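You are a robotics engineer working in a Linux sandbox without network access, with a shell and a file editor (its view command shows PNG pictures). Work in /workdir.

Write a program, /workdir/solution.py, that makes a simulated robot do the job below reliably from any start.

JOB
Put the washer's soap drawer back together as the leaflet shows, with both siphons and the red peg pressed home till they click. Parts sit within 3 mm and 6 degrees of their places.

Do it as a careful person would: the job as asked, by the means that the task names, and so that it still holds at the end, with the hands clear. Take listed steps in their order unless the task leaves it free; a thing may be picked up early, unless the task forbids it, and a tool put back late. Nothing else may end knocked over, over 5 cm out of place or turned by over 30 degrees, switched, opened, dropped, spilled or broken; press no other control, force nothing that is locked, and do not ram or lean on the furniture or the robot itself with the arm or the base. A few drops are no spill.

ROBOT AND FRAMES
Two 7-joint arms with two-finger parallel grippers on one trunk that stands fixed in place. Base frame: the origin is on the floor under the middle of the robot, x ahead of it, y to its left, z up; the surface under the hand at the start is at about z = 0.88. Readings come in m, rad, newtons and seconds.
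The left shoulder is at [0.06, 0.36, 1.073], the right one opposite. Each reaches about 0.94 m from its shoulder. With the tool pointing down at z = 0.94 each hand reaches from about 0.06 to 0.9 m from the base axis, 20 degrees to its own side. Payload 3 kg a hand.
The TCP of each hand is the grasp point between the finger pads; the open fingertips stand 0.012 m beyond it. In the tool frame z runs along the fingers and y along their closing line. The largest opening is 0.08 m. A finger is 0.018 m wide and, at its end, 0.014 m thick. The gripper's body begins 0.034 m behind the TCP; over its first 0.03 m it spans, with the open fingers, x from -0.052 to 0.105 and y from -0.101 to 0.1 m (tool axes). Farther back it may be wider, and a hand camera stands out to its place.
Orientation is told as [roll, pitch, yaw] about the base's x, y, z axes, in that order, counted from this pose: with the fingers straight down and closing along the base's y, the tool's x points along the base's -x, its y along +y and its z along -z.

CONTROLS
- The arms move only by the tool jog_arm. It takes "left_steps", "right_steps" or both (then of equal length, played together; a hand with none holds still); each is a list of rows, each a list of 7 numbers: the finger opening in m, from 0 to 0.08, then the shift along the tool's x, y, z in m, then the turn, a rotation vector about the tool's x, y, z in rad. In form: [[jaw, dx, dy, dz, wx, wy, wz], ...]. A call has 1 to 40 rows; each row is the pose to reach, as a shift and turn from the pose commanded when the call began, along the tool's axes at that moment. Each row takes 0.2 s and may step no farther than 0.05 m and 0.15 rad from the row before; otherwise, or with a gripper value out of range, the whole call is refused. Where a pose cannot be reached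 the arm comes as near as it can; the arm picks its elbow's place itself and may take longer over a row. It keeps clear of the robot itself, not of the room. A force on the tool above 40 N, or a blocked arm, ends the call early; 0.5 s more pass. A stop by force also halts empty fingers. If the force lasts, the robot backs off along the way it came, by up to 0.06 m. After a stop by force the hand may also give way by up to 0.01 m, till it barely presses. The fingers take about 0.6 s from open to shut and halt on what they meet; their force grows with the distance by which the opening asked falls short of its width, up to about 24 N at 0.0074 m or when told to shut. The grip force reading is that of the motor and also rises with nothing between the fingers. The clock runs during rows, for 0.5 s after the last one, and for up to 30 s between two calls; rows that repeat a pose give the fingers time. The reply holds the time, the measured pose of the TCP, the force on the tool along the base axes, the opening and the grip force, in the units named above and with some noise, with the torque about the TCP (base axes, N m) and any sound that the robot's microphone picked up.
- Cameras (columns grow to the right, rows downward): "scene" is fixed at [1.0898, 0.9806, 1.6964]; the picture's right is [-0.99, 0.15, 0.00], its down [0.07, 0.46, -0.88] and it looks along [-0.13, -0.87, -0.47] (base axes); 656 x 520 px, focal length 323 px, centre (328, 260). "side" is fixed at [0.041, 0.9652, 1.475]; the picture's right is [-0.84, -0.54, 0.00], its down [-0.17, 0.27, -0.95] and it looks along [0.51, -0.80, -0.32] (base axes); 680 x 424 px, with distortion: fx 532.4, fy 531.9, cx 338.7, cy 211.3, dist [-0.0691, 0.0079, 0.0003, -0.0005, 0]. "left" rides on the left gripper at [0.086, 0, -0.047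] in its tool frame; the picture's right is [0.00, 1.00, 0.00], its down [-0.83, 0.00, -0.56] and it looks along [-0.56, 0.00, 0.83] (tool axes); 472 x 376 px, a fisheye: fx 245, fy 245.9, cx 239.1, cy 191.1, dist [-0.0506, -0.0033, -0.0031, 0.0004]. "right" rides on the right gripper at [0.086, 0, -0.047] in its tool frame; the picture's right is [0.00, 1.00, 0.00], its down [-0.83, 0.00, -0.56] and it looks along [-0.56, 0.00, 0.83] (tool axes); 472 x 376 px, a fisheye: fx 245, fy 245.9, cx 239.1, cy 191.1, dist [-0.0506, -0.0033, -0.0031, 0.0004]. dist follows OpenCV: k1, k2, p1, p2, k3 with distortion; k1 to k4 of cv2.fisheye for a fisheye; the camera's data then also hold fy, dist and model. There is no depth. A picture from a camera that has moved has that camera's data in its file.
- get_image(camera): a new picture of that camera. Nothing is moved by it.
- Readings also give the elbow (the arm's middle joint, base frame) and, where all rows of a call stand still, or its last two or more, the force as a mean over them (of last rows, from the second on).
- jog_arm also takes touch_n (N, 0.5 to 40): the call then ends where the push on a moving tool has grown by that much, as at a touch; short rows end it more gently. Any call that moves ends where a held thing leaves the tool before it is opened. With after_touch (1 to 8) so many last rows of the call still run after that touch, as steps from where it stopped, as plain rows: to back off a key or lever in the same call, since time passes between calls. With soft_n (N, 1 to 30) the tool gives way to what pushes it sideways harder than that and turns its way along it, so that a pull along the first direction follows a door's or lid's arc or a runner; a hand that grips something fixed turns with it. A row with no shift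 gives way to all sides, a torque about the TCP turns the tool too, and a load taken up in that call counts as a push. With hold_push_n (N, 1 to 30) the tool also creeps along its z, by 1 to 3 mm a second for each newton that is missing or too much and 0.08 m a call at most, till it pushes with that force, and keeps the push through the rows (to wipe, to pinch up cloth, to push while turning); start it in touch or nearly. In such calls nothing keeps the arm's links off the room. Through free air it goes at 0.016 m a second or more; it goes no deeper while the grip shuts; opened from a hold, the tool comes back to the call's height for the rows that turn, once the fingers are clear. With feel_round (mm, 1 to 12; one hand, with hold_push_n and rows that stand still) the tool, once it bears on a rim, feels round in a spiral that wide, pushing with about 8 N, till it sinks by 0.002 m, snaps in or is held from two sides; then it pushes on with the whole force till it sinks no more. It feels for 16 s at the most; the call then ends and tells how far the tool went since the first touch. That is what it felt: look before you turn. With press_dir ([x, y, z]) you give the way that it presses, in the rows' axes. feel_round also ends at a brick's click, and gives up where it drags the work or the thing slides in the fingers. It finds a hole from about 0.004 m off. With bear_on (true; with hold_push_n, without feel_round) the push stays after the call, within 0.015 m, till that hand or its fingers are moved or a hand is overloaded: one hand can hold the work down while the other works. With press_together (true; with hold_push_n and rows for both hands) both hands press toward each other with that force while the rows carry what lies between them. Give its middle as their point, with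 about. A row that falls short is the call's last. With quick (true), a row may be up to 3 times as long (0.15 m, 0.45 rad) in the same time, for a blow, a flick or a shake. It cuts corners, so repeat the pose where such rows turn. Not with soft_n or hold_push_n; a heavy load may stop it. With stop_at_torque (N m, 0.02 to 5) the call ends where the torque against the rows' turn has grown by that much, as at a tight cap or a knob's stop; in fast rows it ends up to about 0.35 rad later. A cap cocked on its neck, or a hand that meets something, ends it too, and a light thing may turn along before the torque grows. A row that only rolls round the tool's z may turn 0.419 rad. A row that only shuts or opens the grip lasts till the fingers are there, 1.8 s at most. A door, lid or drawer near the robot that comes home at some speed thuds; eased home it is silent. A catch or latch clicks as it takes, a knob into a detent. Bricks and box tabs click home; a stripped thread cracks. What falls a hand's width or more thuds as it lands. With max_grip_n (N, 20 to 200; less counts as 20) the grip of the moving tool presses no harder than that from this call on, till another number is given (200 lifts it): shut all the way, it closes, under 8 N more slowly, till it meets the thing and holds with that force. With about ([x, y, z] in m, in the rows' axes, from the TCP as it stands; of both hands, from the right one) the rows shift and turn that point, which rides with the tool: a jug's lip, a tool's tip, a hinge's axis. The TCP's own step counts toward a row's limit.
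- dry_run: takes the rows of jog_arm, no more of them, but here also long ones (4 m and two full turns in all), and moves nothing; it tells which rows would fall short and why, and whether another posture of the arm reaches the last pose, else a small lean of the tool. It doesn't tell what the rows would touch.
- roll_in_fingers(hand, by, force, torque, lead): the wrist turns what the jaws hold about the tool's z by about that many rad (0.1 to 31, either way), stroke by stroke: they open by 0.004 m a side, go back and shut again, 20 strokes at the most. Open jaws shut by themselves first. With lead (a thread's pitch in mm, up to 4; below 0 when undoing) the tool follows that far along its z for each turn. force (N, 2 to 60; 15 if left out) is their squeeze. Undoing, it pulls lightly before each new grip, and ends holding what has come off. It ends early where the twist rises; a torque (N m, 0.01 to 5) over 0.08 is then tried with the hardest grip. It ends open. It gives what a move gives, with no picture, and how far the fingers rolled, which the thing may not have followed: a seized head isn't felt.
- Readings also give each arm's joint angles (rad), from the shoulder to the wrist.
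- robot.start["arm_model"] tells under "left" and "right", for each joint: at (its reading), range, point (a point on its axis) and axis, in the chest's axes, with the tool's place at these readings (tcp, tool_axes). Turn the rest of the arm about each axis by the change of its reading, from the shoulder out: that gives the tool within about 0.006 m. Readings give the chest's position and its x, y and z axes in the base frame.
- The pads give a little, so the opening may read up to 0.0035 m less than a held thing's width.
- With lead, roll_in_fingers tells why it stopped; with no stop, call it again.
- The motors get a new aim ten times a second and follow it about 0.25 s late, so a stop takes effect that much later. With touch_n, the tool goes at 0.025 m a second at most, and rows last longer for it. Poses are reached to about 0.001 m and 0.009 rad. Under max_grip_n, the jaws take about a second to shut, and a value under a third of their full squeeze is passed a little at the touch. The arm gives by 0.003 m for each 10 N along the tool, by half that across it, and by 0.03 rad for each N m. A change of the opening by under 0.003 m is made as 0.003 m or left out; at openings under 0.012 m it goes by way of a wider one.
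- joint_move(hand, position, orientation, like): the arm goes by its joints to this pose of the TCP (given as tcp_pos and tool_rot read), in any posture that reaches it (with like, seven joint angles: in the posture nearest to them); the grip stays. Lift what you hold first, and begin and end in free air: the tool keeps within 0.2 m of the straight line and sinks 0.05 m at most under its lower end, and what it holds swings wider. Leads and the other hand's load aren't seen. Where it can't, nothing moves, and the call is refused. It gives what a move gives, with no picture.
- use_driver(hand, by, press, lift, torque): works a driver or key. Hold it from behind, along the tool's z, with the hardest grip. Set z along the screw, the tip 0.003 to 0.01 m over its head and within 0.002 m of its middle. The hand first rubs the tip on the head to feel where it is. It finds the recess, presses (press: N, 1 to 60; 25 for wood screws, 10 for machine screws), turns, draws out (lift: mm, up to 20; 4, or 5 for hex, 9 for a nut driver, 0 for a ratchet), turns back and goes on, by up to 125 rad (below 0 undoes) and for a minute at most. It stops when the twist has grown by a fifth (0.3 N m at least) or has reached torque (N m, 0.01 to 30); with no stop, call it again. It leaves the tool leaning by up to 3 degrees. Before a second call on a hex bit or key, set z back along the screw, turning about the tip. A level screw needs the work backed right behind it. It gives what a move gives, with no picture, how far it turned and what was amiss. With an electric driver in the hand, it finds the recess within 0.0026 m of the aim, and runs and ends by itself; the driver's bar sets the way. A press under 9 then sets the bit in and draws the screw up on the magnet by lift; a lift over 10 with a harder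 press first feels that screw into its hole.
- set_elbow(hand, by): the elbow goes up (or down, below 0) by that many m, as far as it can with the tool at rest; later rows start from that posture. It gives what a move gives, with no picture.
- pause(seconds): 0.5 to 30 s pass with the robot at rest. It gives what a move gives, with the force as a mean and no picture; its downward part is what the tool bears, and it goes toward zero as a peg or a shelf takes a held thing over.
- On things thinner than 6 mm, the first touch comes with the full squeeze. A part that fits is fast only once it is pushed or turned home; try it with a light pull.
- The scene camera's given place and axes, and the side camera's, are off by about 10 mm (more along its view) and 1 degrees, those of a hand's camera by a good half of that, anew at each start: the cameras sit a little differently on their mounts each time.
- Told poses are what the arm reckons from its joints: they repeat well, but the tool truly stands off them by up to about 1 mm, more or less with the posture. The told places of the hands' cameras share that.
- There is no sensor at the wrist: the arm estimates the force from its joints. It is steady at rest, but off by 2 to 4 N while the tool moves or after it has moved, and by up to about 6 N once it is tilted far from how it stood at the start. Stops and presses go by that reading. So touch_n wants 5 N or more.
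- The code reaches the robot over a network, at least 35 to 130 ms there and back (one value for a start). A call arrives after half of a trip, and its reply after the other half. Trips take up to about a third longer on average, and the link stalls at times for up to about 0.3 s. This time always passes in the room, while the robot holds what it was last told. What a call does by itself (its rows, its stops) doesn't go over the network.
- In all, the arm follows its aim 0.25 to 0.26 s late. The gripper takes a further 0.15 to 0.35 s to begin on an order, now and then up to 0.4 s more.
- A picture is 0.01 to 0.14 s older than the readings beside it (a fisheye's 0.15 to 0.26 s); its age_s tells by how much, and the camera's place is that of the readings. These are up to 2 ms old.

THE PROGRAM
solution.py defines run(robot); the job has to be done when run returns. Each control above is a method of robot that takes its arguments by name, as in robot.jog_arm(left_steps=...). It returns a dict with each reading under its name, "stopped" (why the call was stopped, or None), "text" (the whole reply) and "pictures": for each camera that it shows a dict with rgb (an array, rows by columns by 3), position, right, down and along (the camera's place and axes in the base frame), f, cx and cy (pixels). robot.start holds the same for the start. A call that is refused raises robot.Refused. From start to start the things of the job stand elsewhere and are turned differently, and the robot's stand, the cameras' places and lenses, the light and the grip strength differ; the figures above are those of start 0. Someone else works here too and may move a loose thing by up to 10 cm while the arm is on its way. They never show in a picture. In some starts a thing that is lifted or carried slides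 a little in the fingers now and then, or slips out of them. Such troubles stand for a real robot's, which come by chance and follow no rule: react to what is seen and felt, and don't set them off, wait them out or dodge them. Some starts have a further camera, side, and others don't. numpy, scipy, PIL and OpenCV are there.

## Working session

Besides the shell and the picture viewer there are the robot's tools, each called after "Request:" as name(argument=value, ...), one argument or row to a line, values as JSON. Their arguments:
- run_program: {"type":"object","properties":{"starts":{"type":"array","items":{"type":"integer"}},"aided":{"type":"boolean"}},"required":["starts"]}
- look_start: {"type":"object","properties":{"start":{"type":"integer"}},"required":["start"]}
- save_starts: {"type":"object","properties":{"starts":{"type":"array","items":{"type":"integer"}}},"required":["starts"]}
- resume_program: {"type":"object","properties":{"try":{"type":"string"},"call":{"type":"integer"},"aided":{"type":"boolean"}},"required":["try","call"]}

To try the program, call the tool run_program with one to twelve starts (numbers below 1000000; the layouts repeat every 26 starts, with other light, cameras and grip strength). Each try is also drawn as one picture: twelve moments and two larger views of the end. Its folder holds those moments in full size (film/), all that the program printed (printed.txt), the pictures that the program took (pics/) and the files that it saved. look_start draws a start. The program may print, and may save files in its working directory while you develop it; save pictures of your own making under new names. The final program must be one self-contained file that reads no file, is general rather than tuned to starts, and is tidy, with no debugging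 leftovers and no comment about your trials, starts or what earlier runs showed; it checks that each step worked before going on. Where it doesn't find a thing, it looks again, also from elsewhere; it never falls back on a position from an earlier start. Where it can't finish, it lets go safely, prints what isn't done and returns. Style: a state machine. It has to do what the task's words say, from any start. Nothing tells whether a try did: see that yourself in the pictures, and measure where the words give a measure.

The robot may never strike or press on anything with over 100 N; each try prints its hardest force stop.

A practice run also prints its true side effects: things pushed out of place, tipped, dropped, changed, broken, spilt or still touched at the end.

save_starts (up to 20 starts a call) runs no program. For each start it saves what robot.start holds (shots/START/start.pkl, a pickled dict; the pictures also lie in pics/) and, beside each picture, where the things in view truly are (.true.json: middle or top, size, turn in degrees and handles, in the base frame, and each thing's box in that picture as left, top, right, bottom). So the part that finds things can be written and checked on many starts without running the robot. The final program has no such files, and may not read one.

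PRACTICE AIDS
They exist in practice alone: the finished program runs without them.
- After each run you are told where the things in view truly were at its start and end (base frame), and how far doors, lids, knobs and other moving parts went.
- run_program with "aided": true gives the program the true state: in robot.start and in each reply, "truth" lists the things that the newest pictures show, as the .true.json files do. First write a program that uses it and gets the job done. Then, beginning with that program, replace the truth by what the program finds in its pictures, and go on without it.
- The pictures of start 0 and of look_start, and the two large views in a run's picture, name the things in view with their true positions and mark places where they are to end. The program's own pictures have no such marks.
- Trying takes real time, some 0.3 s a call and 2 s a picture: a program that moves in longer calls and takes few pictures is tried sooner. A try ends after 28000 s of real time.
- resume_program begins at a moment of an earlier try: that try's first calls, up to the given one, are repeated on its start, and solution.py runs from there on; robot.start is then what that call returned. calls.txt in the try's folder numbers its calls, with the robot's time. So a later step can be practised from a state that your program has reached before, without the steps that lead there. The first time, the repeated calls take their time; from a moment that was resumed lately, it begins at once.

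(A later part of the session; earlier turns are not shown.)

```bash
cd /workdir && wc -l src/*.py && cat src/a_geom.py src/b_model.py
```

```text
  246 src/a_geom.py
  203 src/b_model.py
  183 src/c_view.py
  301 src/d_find.py
  166 src/e_arm.py
  105 src/f_rig.py
  126 src/g_scene.py
  236 src/h_plan.py
 1566 total
import itertools
import math
from collections import namedtuple

import cv2
import numpy as np
from scipy.optimize import least_squares
from scipy.spatial import cKDTree
from scipy.spatial.transform import Rotation

# ---------------------------------------------------------------------------
# Poses (4 x 4 matrices; most helpers also take stacks of them)
# ---------------------------------------------------------------------------

MM = 0.001
DEG = math.pi / 180
EX, EY, EZ = np.eye(3)
HANDS = ("left", "right")
OTHER = {"left": "right", "right": "left"}
TOOL_DOWN = np.diag([-1.0, 1.0, -1.0])


def pose(position=(0, 0, 0), axes=np.eye(3)):
    position, axes = np.asarray(position, float), np.asarray(axes, float)
    out = np.zeros(np.broadcast_shapes(position.shape[:-1], axes.shape[:-2]) + (4, 4))
    out[..., :3, :3], out[..., :3, 3], out[..., 3, 3] = axes, position, 1
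    return out


def turn(vector):
    vector = np.asarray(vector, float)
    return Rotation.from_rotvec(vector.reshape(-1, 3)).as_matrix().reshape(vector.shape + (3,))


def turn_vector(axes):
    return Rotation.from_matrix(axes.reshape(-1, 3, 3)).as_rotvec().reshape(axes.shape[:-1])


def inverse(t):
    back = np.swapaxes(t[..., :3, :3], -1, -2)
    return pose(-(back @ t[..., :3, 3:])[..., 0], back)


def apply(t, points):
    return points @ np.swapaxes(t[..., :3, :3], -1, -2) + t[..., None, :3, 3]


def spot(t, point):
    return t[..., :3, :3] @ np.asarray(point, float) + t[..., :3, 3]


def nudge(six):
    six = np.asarray(six, float)
    return pose(six[..., :3], turn(six[..., 3:]))


def difference(a, b):
    """The shift and turn that lead from pose a to pose b, in the axes of a."""
    between = inverse(a) @ b
    return np.concatenate([between[..., :3, 3], turn_vector(between[..., :3, :3])], -1)


def shifted(t, by):
    return pose(t[..., :3, 3] + by, t[..., :3, :3])


def raised(t, by):
    return shifted(t, by * EZ)


def backed(tool, by):
    return tool @ pose((0, 0, -by))


def unit(v):
    return v / (np.linalg.norm(v, axis=-1, keepdims=True) + 1e-12)


def axes_from(z, x):
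    z = unit(np.asarray(z, float))
    x = unit(x - z * np.sum(x * z, -1, keepdims=True))
    return np.stack([x, np.cross(z, x), np.broadcast_to(z, x.shape)], -1)


def size(v):
    return np.linalg.norm(v, axis=-1)


def spins(count):
    return pose(axes=turn(np.arange(count)[:, None] * 2 * math.pi / count * EZ))


ABOUT_TURN = spins(2)[1]


# ---------------------------------------------------------------------------
# Solids made of boxes: distances and rays
# ---------------------------------------------------------------------------

class Boxes:
    """Oriented boxes. frames may carry leading axes: one set of boxes for each of several poses."""

    def __init__(self, frames, halves):
        self.frames, self.halves = frames, halves

    @staticmethod
    def spanning(spans):
        """From rows of x0, x1, y0, y1, z0, z1 in mm."""
        spans = np.array(spans, float).reshape(-1, 3, 2) * MM
        return Boxes(pose(spans.mean(2)), np.abs(spans[..., 1] - spans[..., 0]) / 2)

    @staticmethod
    def around(x, y, z0, z1, radius, count=4):
        """An upright cylinder (mm) as a star of boxes."""
        axes = turn(np.arange(count)[:, None] * math.pi / count * EZ)
        half = np.array([radius, radius * math.tan(math.pi / 2 / count), (z1 - z0) / 2]) * MM
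        return Boxes(pose(np.array([x, y, (z0 + z1) / 2]) * MM, axes), np.tile(half, (count, 1)))

    @staticmethod
    def join(sets):
        sets = [s for s in sets if s is not None] or [Boxes.spanning([])]
        lead = np.broadcast_shapes(*[s.frames.shape[:-3] for s in sets])
        return Boxes(np.concatenate([np.broadcast_to(s.frames, lead + s.frames.shape[-3:]) for s in sets], -3),
                     np.concatenate([s.halves for s in sets]))

    def at(self, t):
        return Boxes(t[..., None, :, :] @ self.frames, self.halves)

    def grown(self, by):
        return Boxes(self.frames, np.maximum(self.halves + by, 0.1 * MM))

    def corners(self):
        signs = np.array(list(itertools.product((-1, 1), repeat=3)))
        points = apply(self.frames, signs * self.halves[:, None])
        return points.reshape(points.shape[:-3] + (-1, 3))

    def distance(self, points):
        """Signed distance of points (..., 3) from each box: (..., boxes)."""
        back = inverse(self.frames)
        local = (points @ back[:, :3, :3].reshape(-1, 3).T).reshape(points.shape[:-1] + self.halves.shape) + back[:, :3, 3]
        over = np.abs(local) - self.halves
        return size(np.maximum(over, 0)) + np.minimum(over.max(-1), 0)

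    def gap(self, fixed, enough=0.03):
        """The least gap to the fixed boxes for each pose, by separating axes; below 0 where they overlap."""
        lead = self.frames.shape[:-3]
        frames = self.frames.reshape((-1,) + self.frames.shape[-3:])
        out = np.full(len(frames), float(enough))
        if not len(fixed.halves) or not frames.size:
            return out.reshape(lead)
        for start in range(0, len(frames), 400):
            some = frames[start:start + 400]
            n, i, j = np.nonzero(fixed.distance(some[..., :3, 3]) - size(self.halves)[:, None] < enough)
            between = inverse(some)[n, i] @ fixed.frames[j]
            r, t, a, b = between[:, :3, :3], between[:, :3, 3], self.halves[i], fixed.halves[j]
            q = np.abs(r)
            best = np.maximum((np.abs(t) - a - np.einsum("nij,nj->ni", q, b)).max(1),
                              (np.abs(np.einsum("nij,ni->nj", r, t)) - b - np.einsum("nij,ni->nj", q, a)).max(1))
            near = best < enough
            n, r, q, t, a, b, best = n[near], r[near], q[near], t[near], a[near], b[near], best[near]
            u, v = [1, 2, 0], [2, 0, 1]
            apart = (np.abs(t[:, v, None] * r[:, u] - t[:, u, None] * r[:, v])
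                     - a[:, u, None] * q[:, v] - a[:, v, None] * q[:, u]
                     - b[:, None, u] * q[:, :, v] - b[:, None, v] * q[:, :, u])
            sine = np.sqrt(np.maximum(1 - r * r, 1e-12))
            best = np.maximum(best, np.where(sine > 0.02, apart / sine, -1).reshape(-1, 9).max(1, initial=-1))
            np.minimum.at(out, start + n, best)
        return out.reshape(lead)

    def depth(self, origins, rays):
        """How far each ray (n, 3) runs before it is in a box, for each pose; inf where it meets none."""
        back = inverse(self.frames).astype(np.float32)
        origins = np.broadcast_to(origins, rays.shape).T.astype(np.float32)
        rays = rays.T.astype(np.float32)
        out = np.full(self.frames.shape[:-3] + (rays.shape[1],), np.inf, np.float32)
        for k, half in enumerate(self.halves.astype(np.float32)):
            axes = back[..., k, :3, :3]
            steps = 1 / (axes @ rays + np.float32(1e-9))
            middle = -(axes @ origins + back[..., k, :3, 3:]) * steps
            reach = np.abs(steps) * half[:, None]
            enter, leave = np.maximum((middle - reach).max(-2), 0), (middle + reach).min(-2)
            np.minimum(out, np.where(enter < leave, enter, np.inf), out=out)
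        return out


class Shape:
    """A rigid thing of boxes and turned bodies (mm), with points along its edges for the cameras.

    A turned body is (x, y, profile), the profile being (z, radius) pairs from the bottom up and, for a
    hollow, down again inside. Each edge point has a direction and the normals of its two faces.
    """

    FACETS = 36

    def __init__(self, boxes=(), turned=(), step=2.5):
        flat = Boxes.spanning(boxes)
        outer, inner, edges = [flat], [flat.grown(-0.15 * MM)], [self._box_edges(flat, step * MM)]
        for x, y, profile in turned:
            edges.append(self._turned_edges(x, y, np.array(profile, float), step))
            for (z0, r0), (z1, r1) in zip(profile, profile[1:]):
                if z1 - z0 > 3:
                    outer.append(Boxes.around(x, y, z0, z1, max(r0, r1)))
                    inner.append(Boxes.around(x, y, z0 + 0.2, z1 - 0.2, 0.9 * min(r0, r1)))
                elif z1 > z0:
                    outer.append(Boxes.around(x, y, z0, z1, (r0 + r1) / 2))
        self.solid, self.core = Boxes.join(outer), Boxes.join(inner)
        self.points, self.along, self.face_a, self.face_b = np.concatenate(edges, 1)
        self.sharp = np.sum(self.face_a * self.face_b, 1) < 0.3
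        self.middle = np.average(self.solid.frames[:, :3, 3], 0, self.solid.halves.prod(1))
        self.radius = size(self.points - self.middle).max()
        filling = np.random.default_rng(0).uniform(self.points.min(0), self.points.max(0), (3000, 3))
        self.filling = filling[self.core.distance(filling).min(1) < 0][:150]

    @staticmethod
    def _box_edges(flat, step):
        rows = [np.zeros((4, 0, 3))]
        for frame, half in zip(flat.frames, flat.halves):
            for k, sa, sb in itertools.product(range(3), (-1, 1), (-1, 1)):
                t, a, b = np.eye(3)[k], sa * np.eye(3)[k - 1], sb * np.eye(3)[k - 2]
                count = max(1, int(2 * half[k] / step + 0.37))
                points = frame[:3, 3] + (a + b) * half + np.outer((np.arange(count) + 0.5) / count * 2 - 1, t * half)
                beside = points[:, None] + 0.4 * MM * np.array([a - b, b - a, a + b])
                points = points[flat.distance(beside).min((1, 2)) > 0]
                rows.append(np.stack(np.broadcast_arrays(points, t, a, b)))
        return np.concatenate(rows, 1)

    def _turned_edges(self, x, y, profile, step):
        angles = np.arange(self.FACETS) * 2 * math.pi / self.FACETS
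        out, before, after = [np.stack([np.cos(angles + d), np.sin(angles + d), 0 * angles], 1)
                              for d in (0, -math.pi / self.FACETS, math.pi / self.FACETS)]
        profile = np.vstack([[profile[0, 0], 0], profile, [profile[-1, 0], 0]])
        ways = unit(np.diff(profile, axis=0))
        rows = []
        for k in range(1, len(profile) - 1):
            (z, r), (a, b) = profile[k], ways[k - 1:k + 1]
            if a[1] * b[0] - a[0] * b[1] > 0:
                rows.append(np.stack([(np.array([x, y, z]) + r * out) * MM, np.cross(EZ, out),
                                      a[0] * out - a[1] * EZ, b[0] * out - b[1] * EZ]))
            if b[0] > 0.5:
                count = max(1, int(size(profile[k + 1] - profile[k]) / step + 0.37))
                for share in (np.arange(count) + 0.5) / count:
                    z, r = profile[k] + share * (profile[k + 1] - profile[k])
                    rows.append(np.stack([(np.array([x, y, z]) + r * out) * MM, b[0] * EZ + b[1] * out,
                                          b[0] * before - b[1] * EZ, b[0] * after - b[1] * EZ]))
        return np.concatenate(rows, 1)



# ---------------------------------------------------------------------------
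# The hand, the bench and the drawer (all sizes in mm)
# ---------------------------------------------------------------------------

TABLE_TOP, BOARD_TOP = 0.880, 0.889
WIDE_OPEN = 0.08
CAMERA = pose([0.086, 0, -0.047], axes_from([-0.562, 0, 0.827], EY))


def both_sides(spans):
    return [span for x0, x1, y0, y1, z0, z1 in spans for span in ((x0, x1, y0, y1, z0, z1), (x0, x1, -y1, -y0, z0, z1))]


def both_ends(spans):
    return [span for x0, x1, *rest in spans for span in ((x0, x1, *rest), (-x1, -x0, *rest))]


PALM = Boxes.spanning([(-19, 19, -102, 102, -48, -34), (-26, 26, -104, 104, -72, -48), (-32, 32, -104, 104, -104, -72),
                       (-53, -20, -17, 17, -80, -44), (-46, 46, -46, 46, -156, -100), (-30, 30, -92, 92, -142, -100)])
LENS = Boxes.spanning([(68, 112, -15, 15, -83, -44), (25, 80, -6, 6, -96, -60)])


def fingers(opening):
    half = opening / 2 / MM
    return Boxes.spanning(both_sides([(-9, 9, half, half + 14.5, 2, 12), (-9.5, 9.5, half, half + 18, -10, 2),
                                      (-11, 11, half + 5, half + 26, -35, -10)]))


def hand_boxes(opening):
    return Boxes.join([fingers(opening), PALM, LENS])


# The drawer's frame: origin under the middle of its box, x toward the rail for the front, z up.
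RIM = 46
BODY = Shape(
    boxes=[(-113, 113, -63, 63, 0, 3), (-110, 110, -1.55, 1.55, 3, 45.9), (-136.8, -113, -13, 13, 16, 30),
           (113, 117.5, -18, 18, 0, 45.9), (117.5, 121.4, -25.9, 25.9, 0, 45.9)]
    + both_sides([(-113, 113, 59.9, 63, 3, 45.9)]) + both_ends([(109.9, 113, -59.9, 59.9, 3, 45.9)]),
    turned=[(-75, -31, [(3, 3.6), (29.1, 3.6)]), (60, -31, [(3, 3.6), (29.1, 3.6)])], step=4)

# What is fixed on the bench, in the frame of the drawer as it stands in its corner blocks.
RACKS = [(-200, -50), (-260, -50), (-200, 30), (-260, 30)]
BOARD = (-300, 300, -110, 160, -30, 0)
FITTINGS = Boxes.spanning(
    [(x + a, x + b, y - 20, y + 20, 0, 14) for x, y in RACKS for a, b in ((-10.8, -2.7), (2.7, 10.8))]
    + [(230.5, 238.8, 30, 130, 0, 14), (255.2, 263.5, 30, 130, 0, 14)]
    + both_ends(both_sides([(113.5, 120, 43, 61, 0, 10), (88, 112, 63.5, 70, 0, 10)])))
FURNITURE = Boxes.join([
    Boxes.around(580, -55, -10, 45, 175), Boxes.around(580, -55, 45, 240, 155),
    Boxes.spanning([(395, 440, -100, -10, -10, 240), (298, 400, -72, -38, 204, 238), (-680, -388, -123, 175, -10, 18),
                    (-600, -427, -200, 250, -10, 15), (-585, -455, -200, 250, -10, 285), (-545, -495, 250, 340, 100, 260),
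                    (250, 350, 165, 325, -10, 40), (380, 500, 215, 335, -10, 35)])])
TABLE = Boxes.spanning([(-700, 700, -450, 330, -100, -9)])
BENCH = Boxes.join([TABLE, Boxes.spanning([BOARD, (-900, 900, -700, 700, -100, -9.5)])])
WORKPLACE = Boxes.spanning([(-470, 450, -380, 250, -9, 75)])

# The leaflet's frame: origin under its middle, x along its foot, y toward its back.
LEAFLET_GUESS = pose([0.01, 0.275, TABLE_TOP - BOARD_TOP])
LEAFLET_FACE = pose([0, -0.0725, 0], turn(-14 * DEG * EX))
LEAFLET_SHEET = Shape(boxes=[(-210, 210, 0, 1, 0, 296)], step=8)
LEAFLET = Boxes.join([Boxes.spanning([(-212, 212, -1, 30, 0, 297)]).at(LEAFLET_FACE),
                      Boxes.spanning([(-212, 212, -20, 75, 0, 200), (-212, 212, -45, 0, 0, 100)])])


# ---------------------------------------------------------------------------
# The loose parts: shapes, ways to hold them, and their places in the drawer
# ---------------------------------------------------------------------------

UNSURE = 5.0


class Grasps:
    """Tool poses in a part's frame, each with the width between the pads and a cost (from UNSURE on: no firm hold)."""

    def __init__(self, tools, widths, costs):
        self.tools, self.widths, self.costs = tools, widths, costs

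    def __getitem__(self, index):
        return Grasps(self.tools[index], self.widths[index], self.costs[index])

    def openings(self, spare):
        return np.clip(np.asarray(self.widths) + 2 * spare, 12.5 * MM, WIDE_OPEN)

    def hands(self, spare):
        """The hand's boxes in the tool's frame, the fingers standing `spare` off the part."""
        boxes = hand_boxes(0)
        frames = np.tile(boxes.frames, np.shape(self.widths) + (1, 1, 1))
        count = len(fingers(0).halves)
        frames[..., :count, 1, 3] += np.sign(frames[..., :count, 1, 3]) * self.openings(spare)[..., None] / 2
        return Boxes(frames, boxes.halves)


def pinches(closing, width, patch, anchors, cost=0.0, step=15):
    """Grasps that close along one axis of a part on a patch (x0 .. z1), from all round that axis.

    The fingertips reach past each anchor point. Grasps that cover little of the patch cost more.
    """
    low, high = np.array(patch, float).reshape(3, 2).T
    points = np.random.default_rng(0).uniform(low, high, (600, 3)) * MM
    area = np.prod(np.sort(high - low)[1:])
    y = np.eye(3)[closing]
    rows = []
    for angle, way, anchor, past in itertools.product(range(0, 360, step), (1, -1), anchors, (3, 6, 10)):
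        z = turn(y * angle * DEG) @ np.eye(3)[closing - 1]
        tool = pose((np.array(anchor) + z * (past - 12)) * MM, axes_from(z, way * np.cross(y, z)))
        local = apply(inverse(tool), points) / MM
        covered = local[(np.abs(local[:, 0]) < 8.5) & (np.abs(local[:, 2] - 1) < 10.5)]
        if len(covered) / len(points) * area > 30:
            reach = size(covered[:, [0, 2]].std(0))
            rows.append((tool, width * MM, cost + 0.25 * max(0, 6 - reach) + 0.15 * (past < 8) + 0.3 * (past < 5)))
    return rows


def skewed(middle, length, radius):
    """Grasps aslant a lying cylinder. They hold it in no certain way, but do to fetch it out of a corner."""
    rows = []
    for angle, tilt, way, past in itertools.product((15, 30, 45, 60, 75, 105, 120, 135, 150, 165), range(-30, 31, 15), (1, -1), (3, 6)):
        y = turn(EX * angle * DEG) @ EZ
        z = turn(y * tilt * DEG) @ EX
        width = length * abs(y[2]) + 2 * radius * abs(y[1])
        rows.append((pose((middle * EZ + z * (past - 12)) * MM, axes_from(z, way * np.cross(y, z))), width * MM, UNSURE + 0.5 * (past < 5)))
    return rows


class Kind:
    """A kind of part. It looks the same after `turns` even turns about its z; racks are where it can stand."""

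    def __init__(self, colour, shape, turns, rows, racks=(), shiny=(), bored=False):
        self.colour, self.shape, self.spins, self.round, self.bored = colour, shape, spins(turns), turns > 2, bored
        self.racks, self.shiny = [pose((x * MM, y * MM, 0)) for x, y in racks], Boxes.spanning(shiny)
        grasps = Grasps(*map(np.array, zip(*rows)))
        for back in (0, 10 * MM, 20 * MM, 35 * MM):
            grasps = grasps[grasps.hands(2.5 * MM).at(backed(grasps.tools, back)).gap(shape.solid, 0.005) > 0.6 * MM]
        keys = np.round((self.spins[:, None] @ grasps.tools)[..., :3, :].reshape(turns, -1, 12), 4) + 0.0
        firsts = {min(map(bytes, keys[:, k])): k for k in reversed(range(keys.shape[1]))}
        self.grasps = grasps[sorted(firsts.values())]


def siphon(colour):
    return Kind(colour, Shape(turned=[(0, 0, [(0, 9.3), (37.2, 9.3), (39, 7.6)])]), 24,
                pinches(1, 19, (-2, 2, 0, 0, 0, 37), [(0, 0, 8), (0, 0, 19), (0, 0, 30)])
                + pinches(2, 39, (-7, 7, -7, 7, 19.5, 19.5), [(0, 0, 19.5)], 1.0, step=360) + skewed(19.5, 39, 9.5), bored=True)


def plate(colour):
    return Kind(colour, Shape(boxes=[(-1.9, 1.9, -28.45, 28.45, 0, 42), (-1.9, 1.9, -13.6, 13.6, 42, 59.7)]), 2,
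                pinches(0, 4, (0, 0, -13, 13, 40, 60), [(0, 0, 53)])
                + pinches(0, 4, (0, 0, -28, 28, 0, 42), [(0, 20, 32), (0, 20, 10), (0, 0, 8)], 0.5, step=30)
                + pinches(1, 57, (-2, 2, 0, 0, 0, 42), [(0, 0, 12), (0, 0, 30), (5, 0, 12), (5, 0, 30)], 0.8)
                + pinches(2, 60, (-2, 2, -13, 13, 30, 30), [(0, 0, 30), (5, 0, 30)], 1.2), racks=RACKS)


BEAKER = Kind("teal", Shape(turned=[(0, 0, [(0, 16.8), (28, 18.9), (55, 20.9), (55, 17.8), (30, 16)])]), 24,
              [row for z in (12, 28, 49) for row in pinches(1, 34.8 + z * 0.145, (-3, 3, 0, 0, 0, 55), [(0, 0, z)])])
COVER = Kind("pink", Shape(boxes=[(-30, 30, -31.4, 31.4, 8, 11), (-15.5, 15.5, -2.6, 2.6, 11, 26)]
                           + both_sides([(-26.5, 26.5, 25.6, 28.6, 0, 8)])), 2,
             pinches(1, 6, (-15, 15, 0, 0, 11, 26), [(0, 0, 23), (9, 0, 23)])
             + pinches(0, 60, (0, 0, -31, 31, 8, 11), [(0, 0, 9.5), (0, 18, 9.5)], 1.0)
             + pinches(1, 63, (-30, 30, 0, 0, 8, 11), [(0, 0, 9.5), (18, 0, 9.5)], 1.0)
             + pinches(2, 3, (16, 30, -24, 24, 9.5, 9.5), [(25, 0, 9.5)], 0.8, step=30))
PEG = Kind("red", Shape(turned=[(0, 0, [(0, 2.8), (13, 2.8), (13, 8.9), (35, 8.9)])]), 24,
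           pinches(1, 18, (-2, 2, 0, 0, 13, 35), [(0, 0, 19), (0, 0, 24), (0, 0, 29)])
           + pinches(1, 6.5, (-2, 2, 0, 0, 0, 13), [(0, 0, 1), (0, 0, 3)], 0.3) + skewed(21, 35, 9))
FRONT = Kind("black", Shape(boxes=[(0, 7, -72, 72, 0, 64), (7, 19, -44, 44, 43, 53.5), (-8, 0, -33, 33, 46, 52)]
                            + both_sides([(-8, 0, 27, 33, 0, 46), (-8, -5, 18.8, 27, 0, 46)]), step=3.5), 1,
             pinches(0, 7, (3.5, 3.5, -72, 72, 53, 64), [(3.5, 0, 61)])
             + pinches(0, 7, (3.5, 3.5, -72, 72, 0, 64), [(3.5, y, z) for y in (-60, 60) for z in (12, 32, 54)], 1.0, step=30)
             + pinches(2, 64, (0, 7, -72, 72, 32, 32), [(3.5, y, 32) for y in (-20, 0, 20)], 0.3)
             + pinches(2, 64, (0, 7, -72, 72, 32, 32), [(3.5, y, 32) for y in (-55, -38, 38, 55)], 0.8)
             + pinches(1, 66, (-8, 0, 0, 0, 0, 52), [(-7, 0, 18), (-7, 0, 36)], 0.3)
             + pinches(2, 10.5, (7, 19, -44, 44, 48.2, 48.2), [(16, y, 48.2) for y in (-32, 0, 32)], 0.5),
             racks=[(247.5, 80)], shiny=[(7, 19, -44, 44, 43, 53.5)])


class Part:
    """A part of the job: its seat in the drawer, and what is known of it.

    Above the seat (all in mm), it meets its guide at `entry` and is let go at `release`.
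    """

    def __init__(self, name, kind, seat, entry, release=0, clicks=False):
        self.name, self.kind, self.shape, self.clicks = name, kind, kind.shape, clicks
        self.seat, self.entry, self.release = pose(np.array(seat) * MM), entry * MM, release * MM
        self.hover = max((RIM + 7) * MM - self.seat[2, 3], self.entry + 7 * MM)
        self.pose, self.bore = None, 0.0
        self.holder, self.grasp = None, None
        self.done, self.setbacks = False, 0


def leaflet_steps():
    divider = plate("grey")
    return [Part("softener siphon", siphon("purple"), (-75, -31, 3), 26, 10, clicks=True),
            Part("bleach siphon", siphon("yellow"), (60, -31, 3), 26, 10, clicks=True),
            Part("first divider", divider, (0, -31, 3), 43),
            Part("second divider", divider, (40, 31, 3), 43),
            Part("fluff sieve", plate("green"), (-80, 31, 3), 43),
            Part("liquid gate", plate("blue"), (-20, 31, 3), 43),
            Part("measuring beaker", BEAKER, (78, 31, 3), 8, 1.5),
            Part("softener cover", COVER, (-78, -31, 38), 8),
            Part("release peg", PEG, (-125, 0, 17), 13, 5, clicks=True),
            Part("drawer front", FRONT, (122, 0, 0), 46)]
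```

```bash
cd /workdir && cat src/e_arm.py src/f_rig.py
```

```text
# ---------------------------------------------------------------------------
# The arms: kinematics and ways that keep clear of things
# ---------------------------------------------------------------------------

class Arm:
    """One arm's kinematics. Joint angles are (..., 7) arrays."""

    EASY = np.array([0.0, 0.2, 0.0, 1.7, 0.0, 1.2, -0.785])
    STRAIN = np.array([0.25, 0.25, 0.45, 0.15, 0.12, 0.15, 0.04])

    def __init__(self, start, hand):
        model = start["arm_model"][hand]
        chest = pose(start["chest position"], np.array(start["chest axes"]).T)
        self.at = np.array(model["at"])
        self.points = apply(chest, np.array(model["point"]))
        self.axes = unit(np.array(model["axis"])) @ chest[:3, :3].T
        x, _, z = np.array(model["tool_axes"])
        self.tool_at = chest @ pose(model["tcp"], axes_from(z, x))
        self.low, self.high = np.array(model["range"]).T + np.array([[0.06], [-0.06]])
        self.low[[1, 3]], self.high[[3, 5]] = (-1.0, 0.58), (2.75, 2.5)
        self.skew = np.cross(np.eye(3), self.axes[:, None])
        self.limbs = self._limbs()
        self._gather_postures()

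    def _limbs(self):
        """Boxes round the upper arm, elbow, forearm and wrist, with the joint that moves each."""
        shoulder, upper, elbow, wrist, flange = self.points[[1, 2, 3, 4, 6]]
        along = self.axes[4] * np.sign(self.axes[4] @ (wrist - elbow))
        up = -self.tool_at[:3, 2]
        limbs = [(2, upper, upper - shoulder, self.axes[3], [(-62, 62, -70, 70, -320, 40)]),
                 (3, elbow, along, self.axes[3], [(-140, 58, -115, 115, -58, 125)]),
                 (4, wrist, along, self.axes[5], [(-58, 58, -58, 70, -265, -140), (-52, 52, 0, 130, -190, 52)]),
                 (5, wrist, up, self.axes[5], [(-50, 50, -58, 48, -52, 50), (44, 133, -52, 52, -52, 84)])]
        return [(joint, Boxes.spanning(spans).at(pose(origin, axes_from(z, np.cross(y, z)))))
                for joint, origin, z, y, spans in limbs]

    def _gather_postures(self):
        """A stock of postures over the bench, from which the search for joint angles begins."""
        rng = np.random.default_rng(0)
        q = self.EASY + rng.normal(size=(120000, 7)) * (0.7, 0.6, 0.6, 0.6, 1.2, 0.8, 2.0)
        q = q[np.all((q > self.low) & (q < self.high), 1)]
        tools = self.tool(q)
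        keep = (tools[:, 0, 3] > 0.25) & (np.abs(tools[:, 2, 3] - 1.1) < 0.35) & (tools[:, 2, 2] < 0.6)
        self.postures = q[keep]
        self.index = cKDTree(self._key(tools[keep]))

    @staticmethod
    def _key(tools):
        return np.concatenate([spot(tools, [0, 0, -0.2]), 0.25 * tools[:, :3, 2], 0.1 * tools[:, :3, 0]], 1)

    def chain(self, q):
        """How each link is displaced from where the model has it: (..., 7, 4, 4)."""
        angle = (q - self.at)[..., None, None]
        axes = np.eye(3) + np.sin(angle) * self.skew + (1 - np.cos(angle)) * (self.skew @ self.skew)
        links = pose(self.points - (axes @ self.points[..., None])[..., 0], axes)
        for k in range(1, 7):
            links[..., k, :, :] = links[..., k - 1, :, :] @ links[..., k, :, :]
        return links

    def tool(self, q):
        return self.chain(q)[..., 6, :, :] @ self.tool_at

    def boxes(self, q):
        links = self.chain(q)
        return Boxes.join([boxes.at(links[..., joint, :, :]) for joint, boxes in self.limbs])

    def strain(self, q):
        room = np.minimum(q - self.low, self.high - q)
        return (q - self.EASY) ** 2 @ self.STRAIN + np.sum(np.maximum(0.3 - room, 0) ** 2, -1) * 8

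    def solve(self, goals, q, rounds=5, ease=0.0):
        """Joint angles for the goals (n, 4, 4) by least motion from q, and whether they get there.

        With ease, the spare joint is used to take the strain off the posture.
        """
        q = np.array(q, float)
        for k in range(rounds + 1):
            links = self.chain(q)
            tools = links[:, 6] @ self.tool_at
            error = np.concatenate([goals[:, :3, 3] - tools[:, :3, 3],
                                    0.3 * turn_vector(goals[:, :3, :3] @ tools[:, :3, :3].transpose(0, 2, 1))], 1)
            if k == rounds:
                return q, size(error) < 0.5 * MM
            axes = (links[..., :3, :3] @ self.axes[..., None])[..., 0]
            points = (links[..., :3, :3] @ self.points[..., None])[..., 0] + links[..., :3, 3]
            slopes = np.concatenate([np.cross(axes, tools[:, None, :3, 3] - points), 0.3 * axes], 2)
            wish = np.zeros_like(q)
            if ease and k < rounds - 3:
                wish = (ease * self.STRAIN * (self.EASY - q) + 0.7 * np.maximum(self.low + 0.3 - q, 0)
                        - 0.7 * np.maximum(q - self.high + 0.3, 0))
            square = slopes.transpose(0, 2, 1) @ slopes + (1e-5 + 0.02 * np.sum(error ** 2, 1))[:, None, None] * np.eye(6)
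            rest = error - np.einsum("nij,ni->nj", slopes, wish)
            step = wish + (slopes @ np.linalg.solve(square, rest[..., None]))[..., 0]
            q = np.clip(q + step / np.maximum(np.abs(step).max(1, keepdims=True) / 0.5, 1), self.low, self.high)

    def postures_for(self, goals, count):
        """Several postures for each goal, from relaxed to as they come: (n, count, 7), and which are valid."""
        seeds = self.postures[self.index.query(self._key(goals), range(1, count + 1))[1]]
        found = [self.solve(goals, seeds[:, k], 10, 1.5 if k < 2 else 0.05) for k in range(count)]
        return np.stack([q for q, _ in found], 1), np.stack([ok for _, ok in found], 1)

    def follow(self, tools, q):
        """The postures that the arm takes along lines of poses (n, steps, 4, 4) from q, and which get through."""
        path, ok = [], np.ones(len(q), bool)
        for k in range(tools.shape[1]):
            q, there = self.solve(tools[:, k], q, 3)
            path.append(q)
            ok &= there
        return np.stack(path, 1), ok


class Space:
    """The room that one arm has among fixed boxes, with its hand as `boxes` (tool frame, with any load)."""

    LIMB_MARGIN = 6 * MM
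    TRAVEL_MARGIN = 10 * MM

    def __init__(self, arm, boxes, fixed):
        self.arm, self.boxes, self.fixed = arm, boxes, fixed

    def limb_gap(self, q):
        return self.arm.boxes(q).gap(self.fixed, 0.04) - self.LIMB_MARGIN

    def gap(self, q):
        return np.minimum(self.boxes.at(self.arm.tool(q)).gap(self.fixed), self.limb_gap(q))

    def _passable(self, a, b, ends):
        """Which straight ways from postures a to b (n, 7) are free; near the ends (posture, gap) less will do."""
        ok = np.ones(len(a), bool)
        count = int(np.max(np.abs(a - b) @ (0.8, 0.8, 0.5, 0.5, 0.25, 0.25, 0.12), initial=0) / 0.025) + 3
        shares = np.linspace(0, 1, count)
        for some in (shares[2::4], np.delete(shares, np.s_[2::4])):
            q = a[ok, None] + some[:, None] * (b - a)[ok, None]
            need = np.full(q.shape[:2], self.TRAVEL_MARGIN)
            for end, gap in ends:
                need = np.minimum(need, gap - 0.5 * MM + 0.02 * np.abs(q - end).max(-1))
            ok[ok] = np.all(self.gap(q) >= need, 1) if ok.any() else False
        return ok

    def way(self, start, goal):
        """Postures that lead from start to goal without touching anything, or None."""
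        ends = [(q, float(self.gap(q))) for q in (start, goal)]
        if self._passable(start[None], goal[None], ends)[0]:
            return [start, goal]
        rng = np.random.default_rng(1)
        trees = [[[start]], [[goal]]]
        for attempt in range(4):
            share = rng.uniform(-0.15, 1.15, (60, 1)).clip(0, 1)
            vias = start + share * (goal - start) + rng.normal(size=(60, 7)) * 0.15 * attempt
            lifted = self.arm.tool(vias)
            lifted[:, :3, 3] += rng.normal(size=(60, 3)) * 0.03 + rng.uniform(0.03, 0.25, (60, 1)) * EZ
            vias = self.arm.solve(lifted, vias.clip(self.arm.low, self.arm.high))[0]
            vias = vias[self.gap(vias) > self.TRAVEL_MARGIN]
            joined = []
            for tree in trees if len(vias) else []:
                tips = np.array([branch[-1] for branch in tree])
                nearest = (size(vias[:, None] - tips) + np.array([0.3 * len(b) for b in tree])).argmin(1)
                free = self._passable(tips[nearest], vias, ends)
                joined.append({k: tree[nearest[k]] + [vias[k]] for k in np.nonzero(free)[0]})
                tree += joined[-1].values()
            ways = [joined[0][k] + joined[1][k][-2::-1] for k in joined[0] if k in joined[1]] if joined else []
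            if ways:
                return min(ways, key=lambda way: size(np.diff(way, axis=0)).sum())
        return None


# ---------------------------------------------------------------------------
# The robot's controls
# ---------------------------------------------------------------------------

class Setback(Exception):
    """A step did not go as planned; the job looks at things anew and tries again."""


class Rig:
    """Moves and pictures in terms of poses.

    mount corrects where each camera sits on its hand. drift corrects where a hand truly is, as its
    last picture of the drawer showed; it holds until the arm next goes elsewhere.
    """

    def __init__(self, robot):
        self.robot, self.reply = robot, robot.start
        self.arms = {hand: Arm(robot.start, hand) for hand in HANDS}
        self.order = {hand: WIDE_OPEN for hand in HANDS}
        self.mount = {hand: np.eye(4) for hand in HANDS}
        self.drift = {hand: np.eye(4) for hand in HANDS}

    def told(self, hand):
        axes = Rotation.from_euler("xyz", self.reply[hand + "_tool_rot"]).as_matrix() @ TOOL_DOWN
        return pose(self.reply[hand + "_tcp_pos"], axes)

    def tool(self, hand):
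        return self.drift[hand] @ self.told(hand)

    def joints(self, hand):
        return np.array(self.reply[hand + "_joint angles"])

    def opening(self, hand):
        return self.reply[hand + "_gripper_width"]

    def force(self, hand):
        return np.array(self.reply[hand + "_contact_force"])

    def _call(self, control, **arguments):
        try:
            self.reply = control(**arguments)
        except self.robot.Refused as refusal:
            raise Setback(f"the robot refused a move: {refusal}")
        return self.reply["stopped"]

    def rows(self, hand, steps, **options):
        """Runs rows of shifts and turns along the tool's axes. Returns why they stopped, if they did."""
        rows = [[float(self.order[hand])] + [float(value) for value in step] for step in steps]
        return self._call(self.robot.jog_arm, **{hand + "_steps": rows}, **options)

    def line(self, hand, goal, pace, **options):
        """Goes straight to the goal, by pace metres a row. Returns why it stopped, if it did."""
        stopped, left = None, 1
        while left and not stopped:
            whole = difference(self.tool(hand), goal)
            count = max(1, math.ceil(size(whole[:3]) / pace), math.ceil(size(whole[3:]) / min(5 * pace, 0.12)))
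            shares = np.arange(1, min(count, 40) + 1) / count
            stopped = self.rows(hand, shares[:, None] * whole, **options)
            left = count - len(shares)
            if left and size(difference(self.tool(hand), goal)) > 0.9 * size(whole):
                break
        return stopped

    def slide(self, hand, goal, pace=0.02, **options):
        stopped = self.line(hand, goal, pace, **options)
        if stopped or not self.near(hand, goal, 3 * MM):
            raise Setback(f"the {hand} hand did not get through: {stopped or 'out of reach'}")

    def near(self, hand, goal, within):
        miss = difference(self.tool(hand), goal)
        return size(miss[:3]) < within and size(miss[3:]) < 10 * within

    def grip(self, hand, opening):
        self.order[hand] = min(opening, WIDE_OPEN)
        self.rows(hand, np.zeros((1, 6)))
        self.rest()
        return self.opening(hand)

    def rest(self):
        self._call(self.robot.pause, seconds=0.5)

    def swing(self, hand, way, goal):
        """Goes by the joints through these postures, in pieces that bend little, and ends at the goal."""
        self.drift[hand] = np.eye(4)
        stops = []
        for a, b in zip(way, way[1:]):
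            count = max(1, math.ceil(np.max(np.abs(b - a) * (1.2, 1.2, 1.2, 1.2, 1, 1, 0.4))))
            stops += [a + (b - a) * k / count for k in range(1, count + 1)]
        for q, tool in zip(stops, [*self.arms[hand].tool(np.array(stops))[:-1], goal]):
            angles = Rotation.from_matrix(tool[:3, :3] @ TOOL_DOWN).as_euler("xyz")
            stopped = self._call(self.robot.joint_move, hand=hand, position=tool[:3, 3].tolist(),
                                 orientation=angles.tolist(), like=q.tolist())
            if stopped or not self.near(hand, tool, 6 * MM):
                raise Setback(f"the {hand} arm did not get through: {stopped or 'out of reach'}")

    def picture(self, hand):
        self.rest()
        view = View(self.robot.get_image(camera=hand)["pictures"][hand], hand)
        view.frame = self.drift[hand] @ view.told @ self.mount[hand]
        other = OTHER[hand]
        view.hides = Boxes.join([Boxes.join([fingers(self.opening(hand)), PALM]).at(self.tool(hand)),
                                 hand_boxes(self.opening(other)).at(self.tool(other)), self.arms[other].boxes(self.joints(other))])
        return view
```

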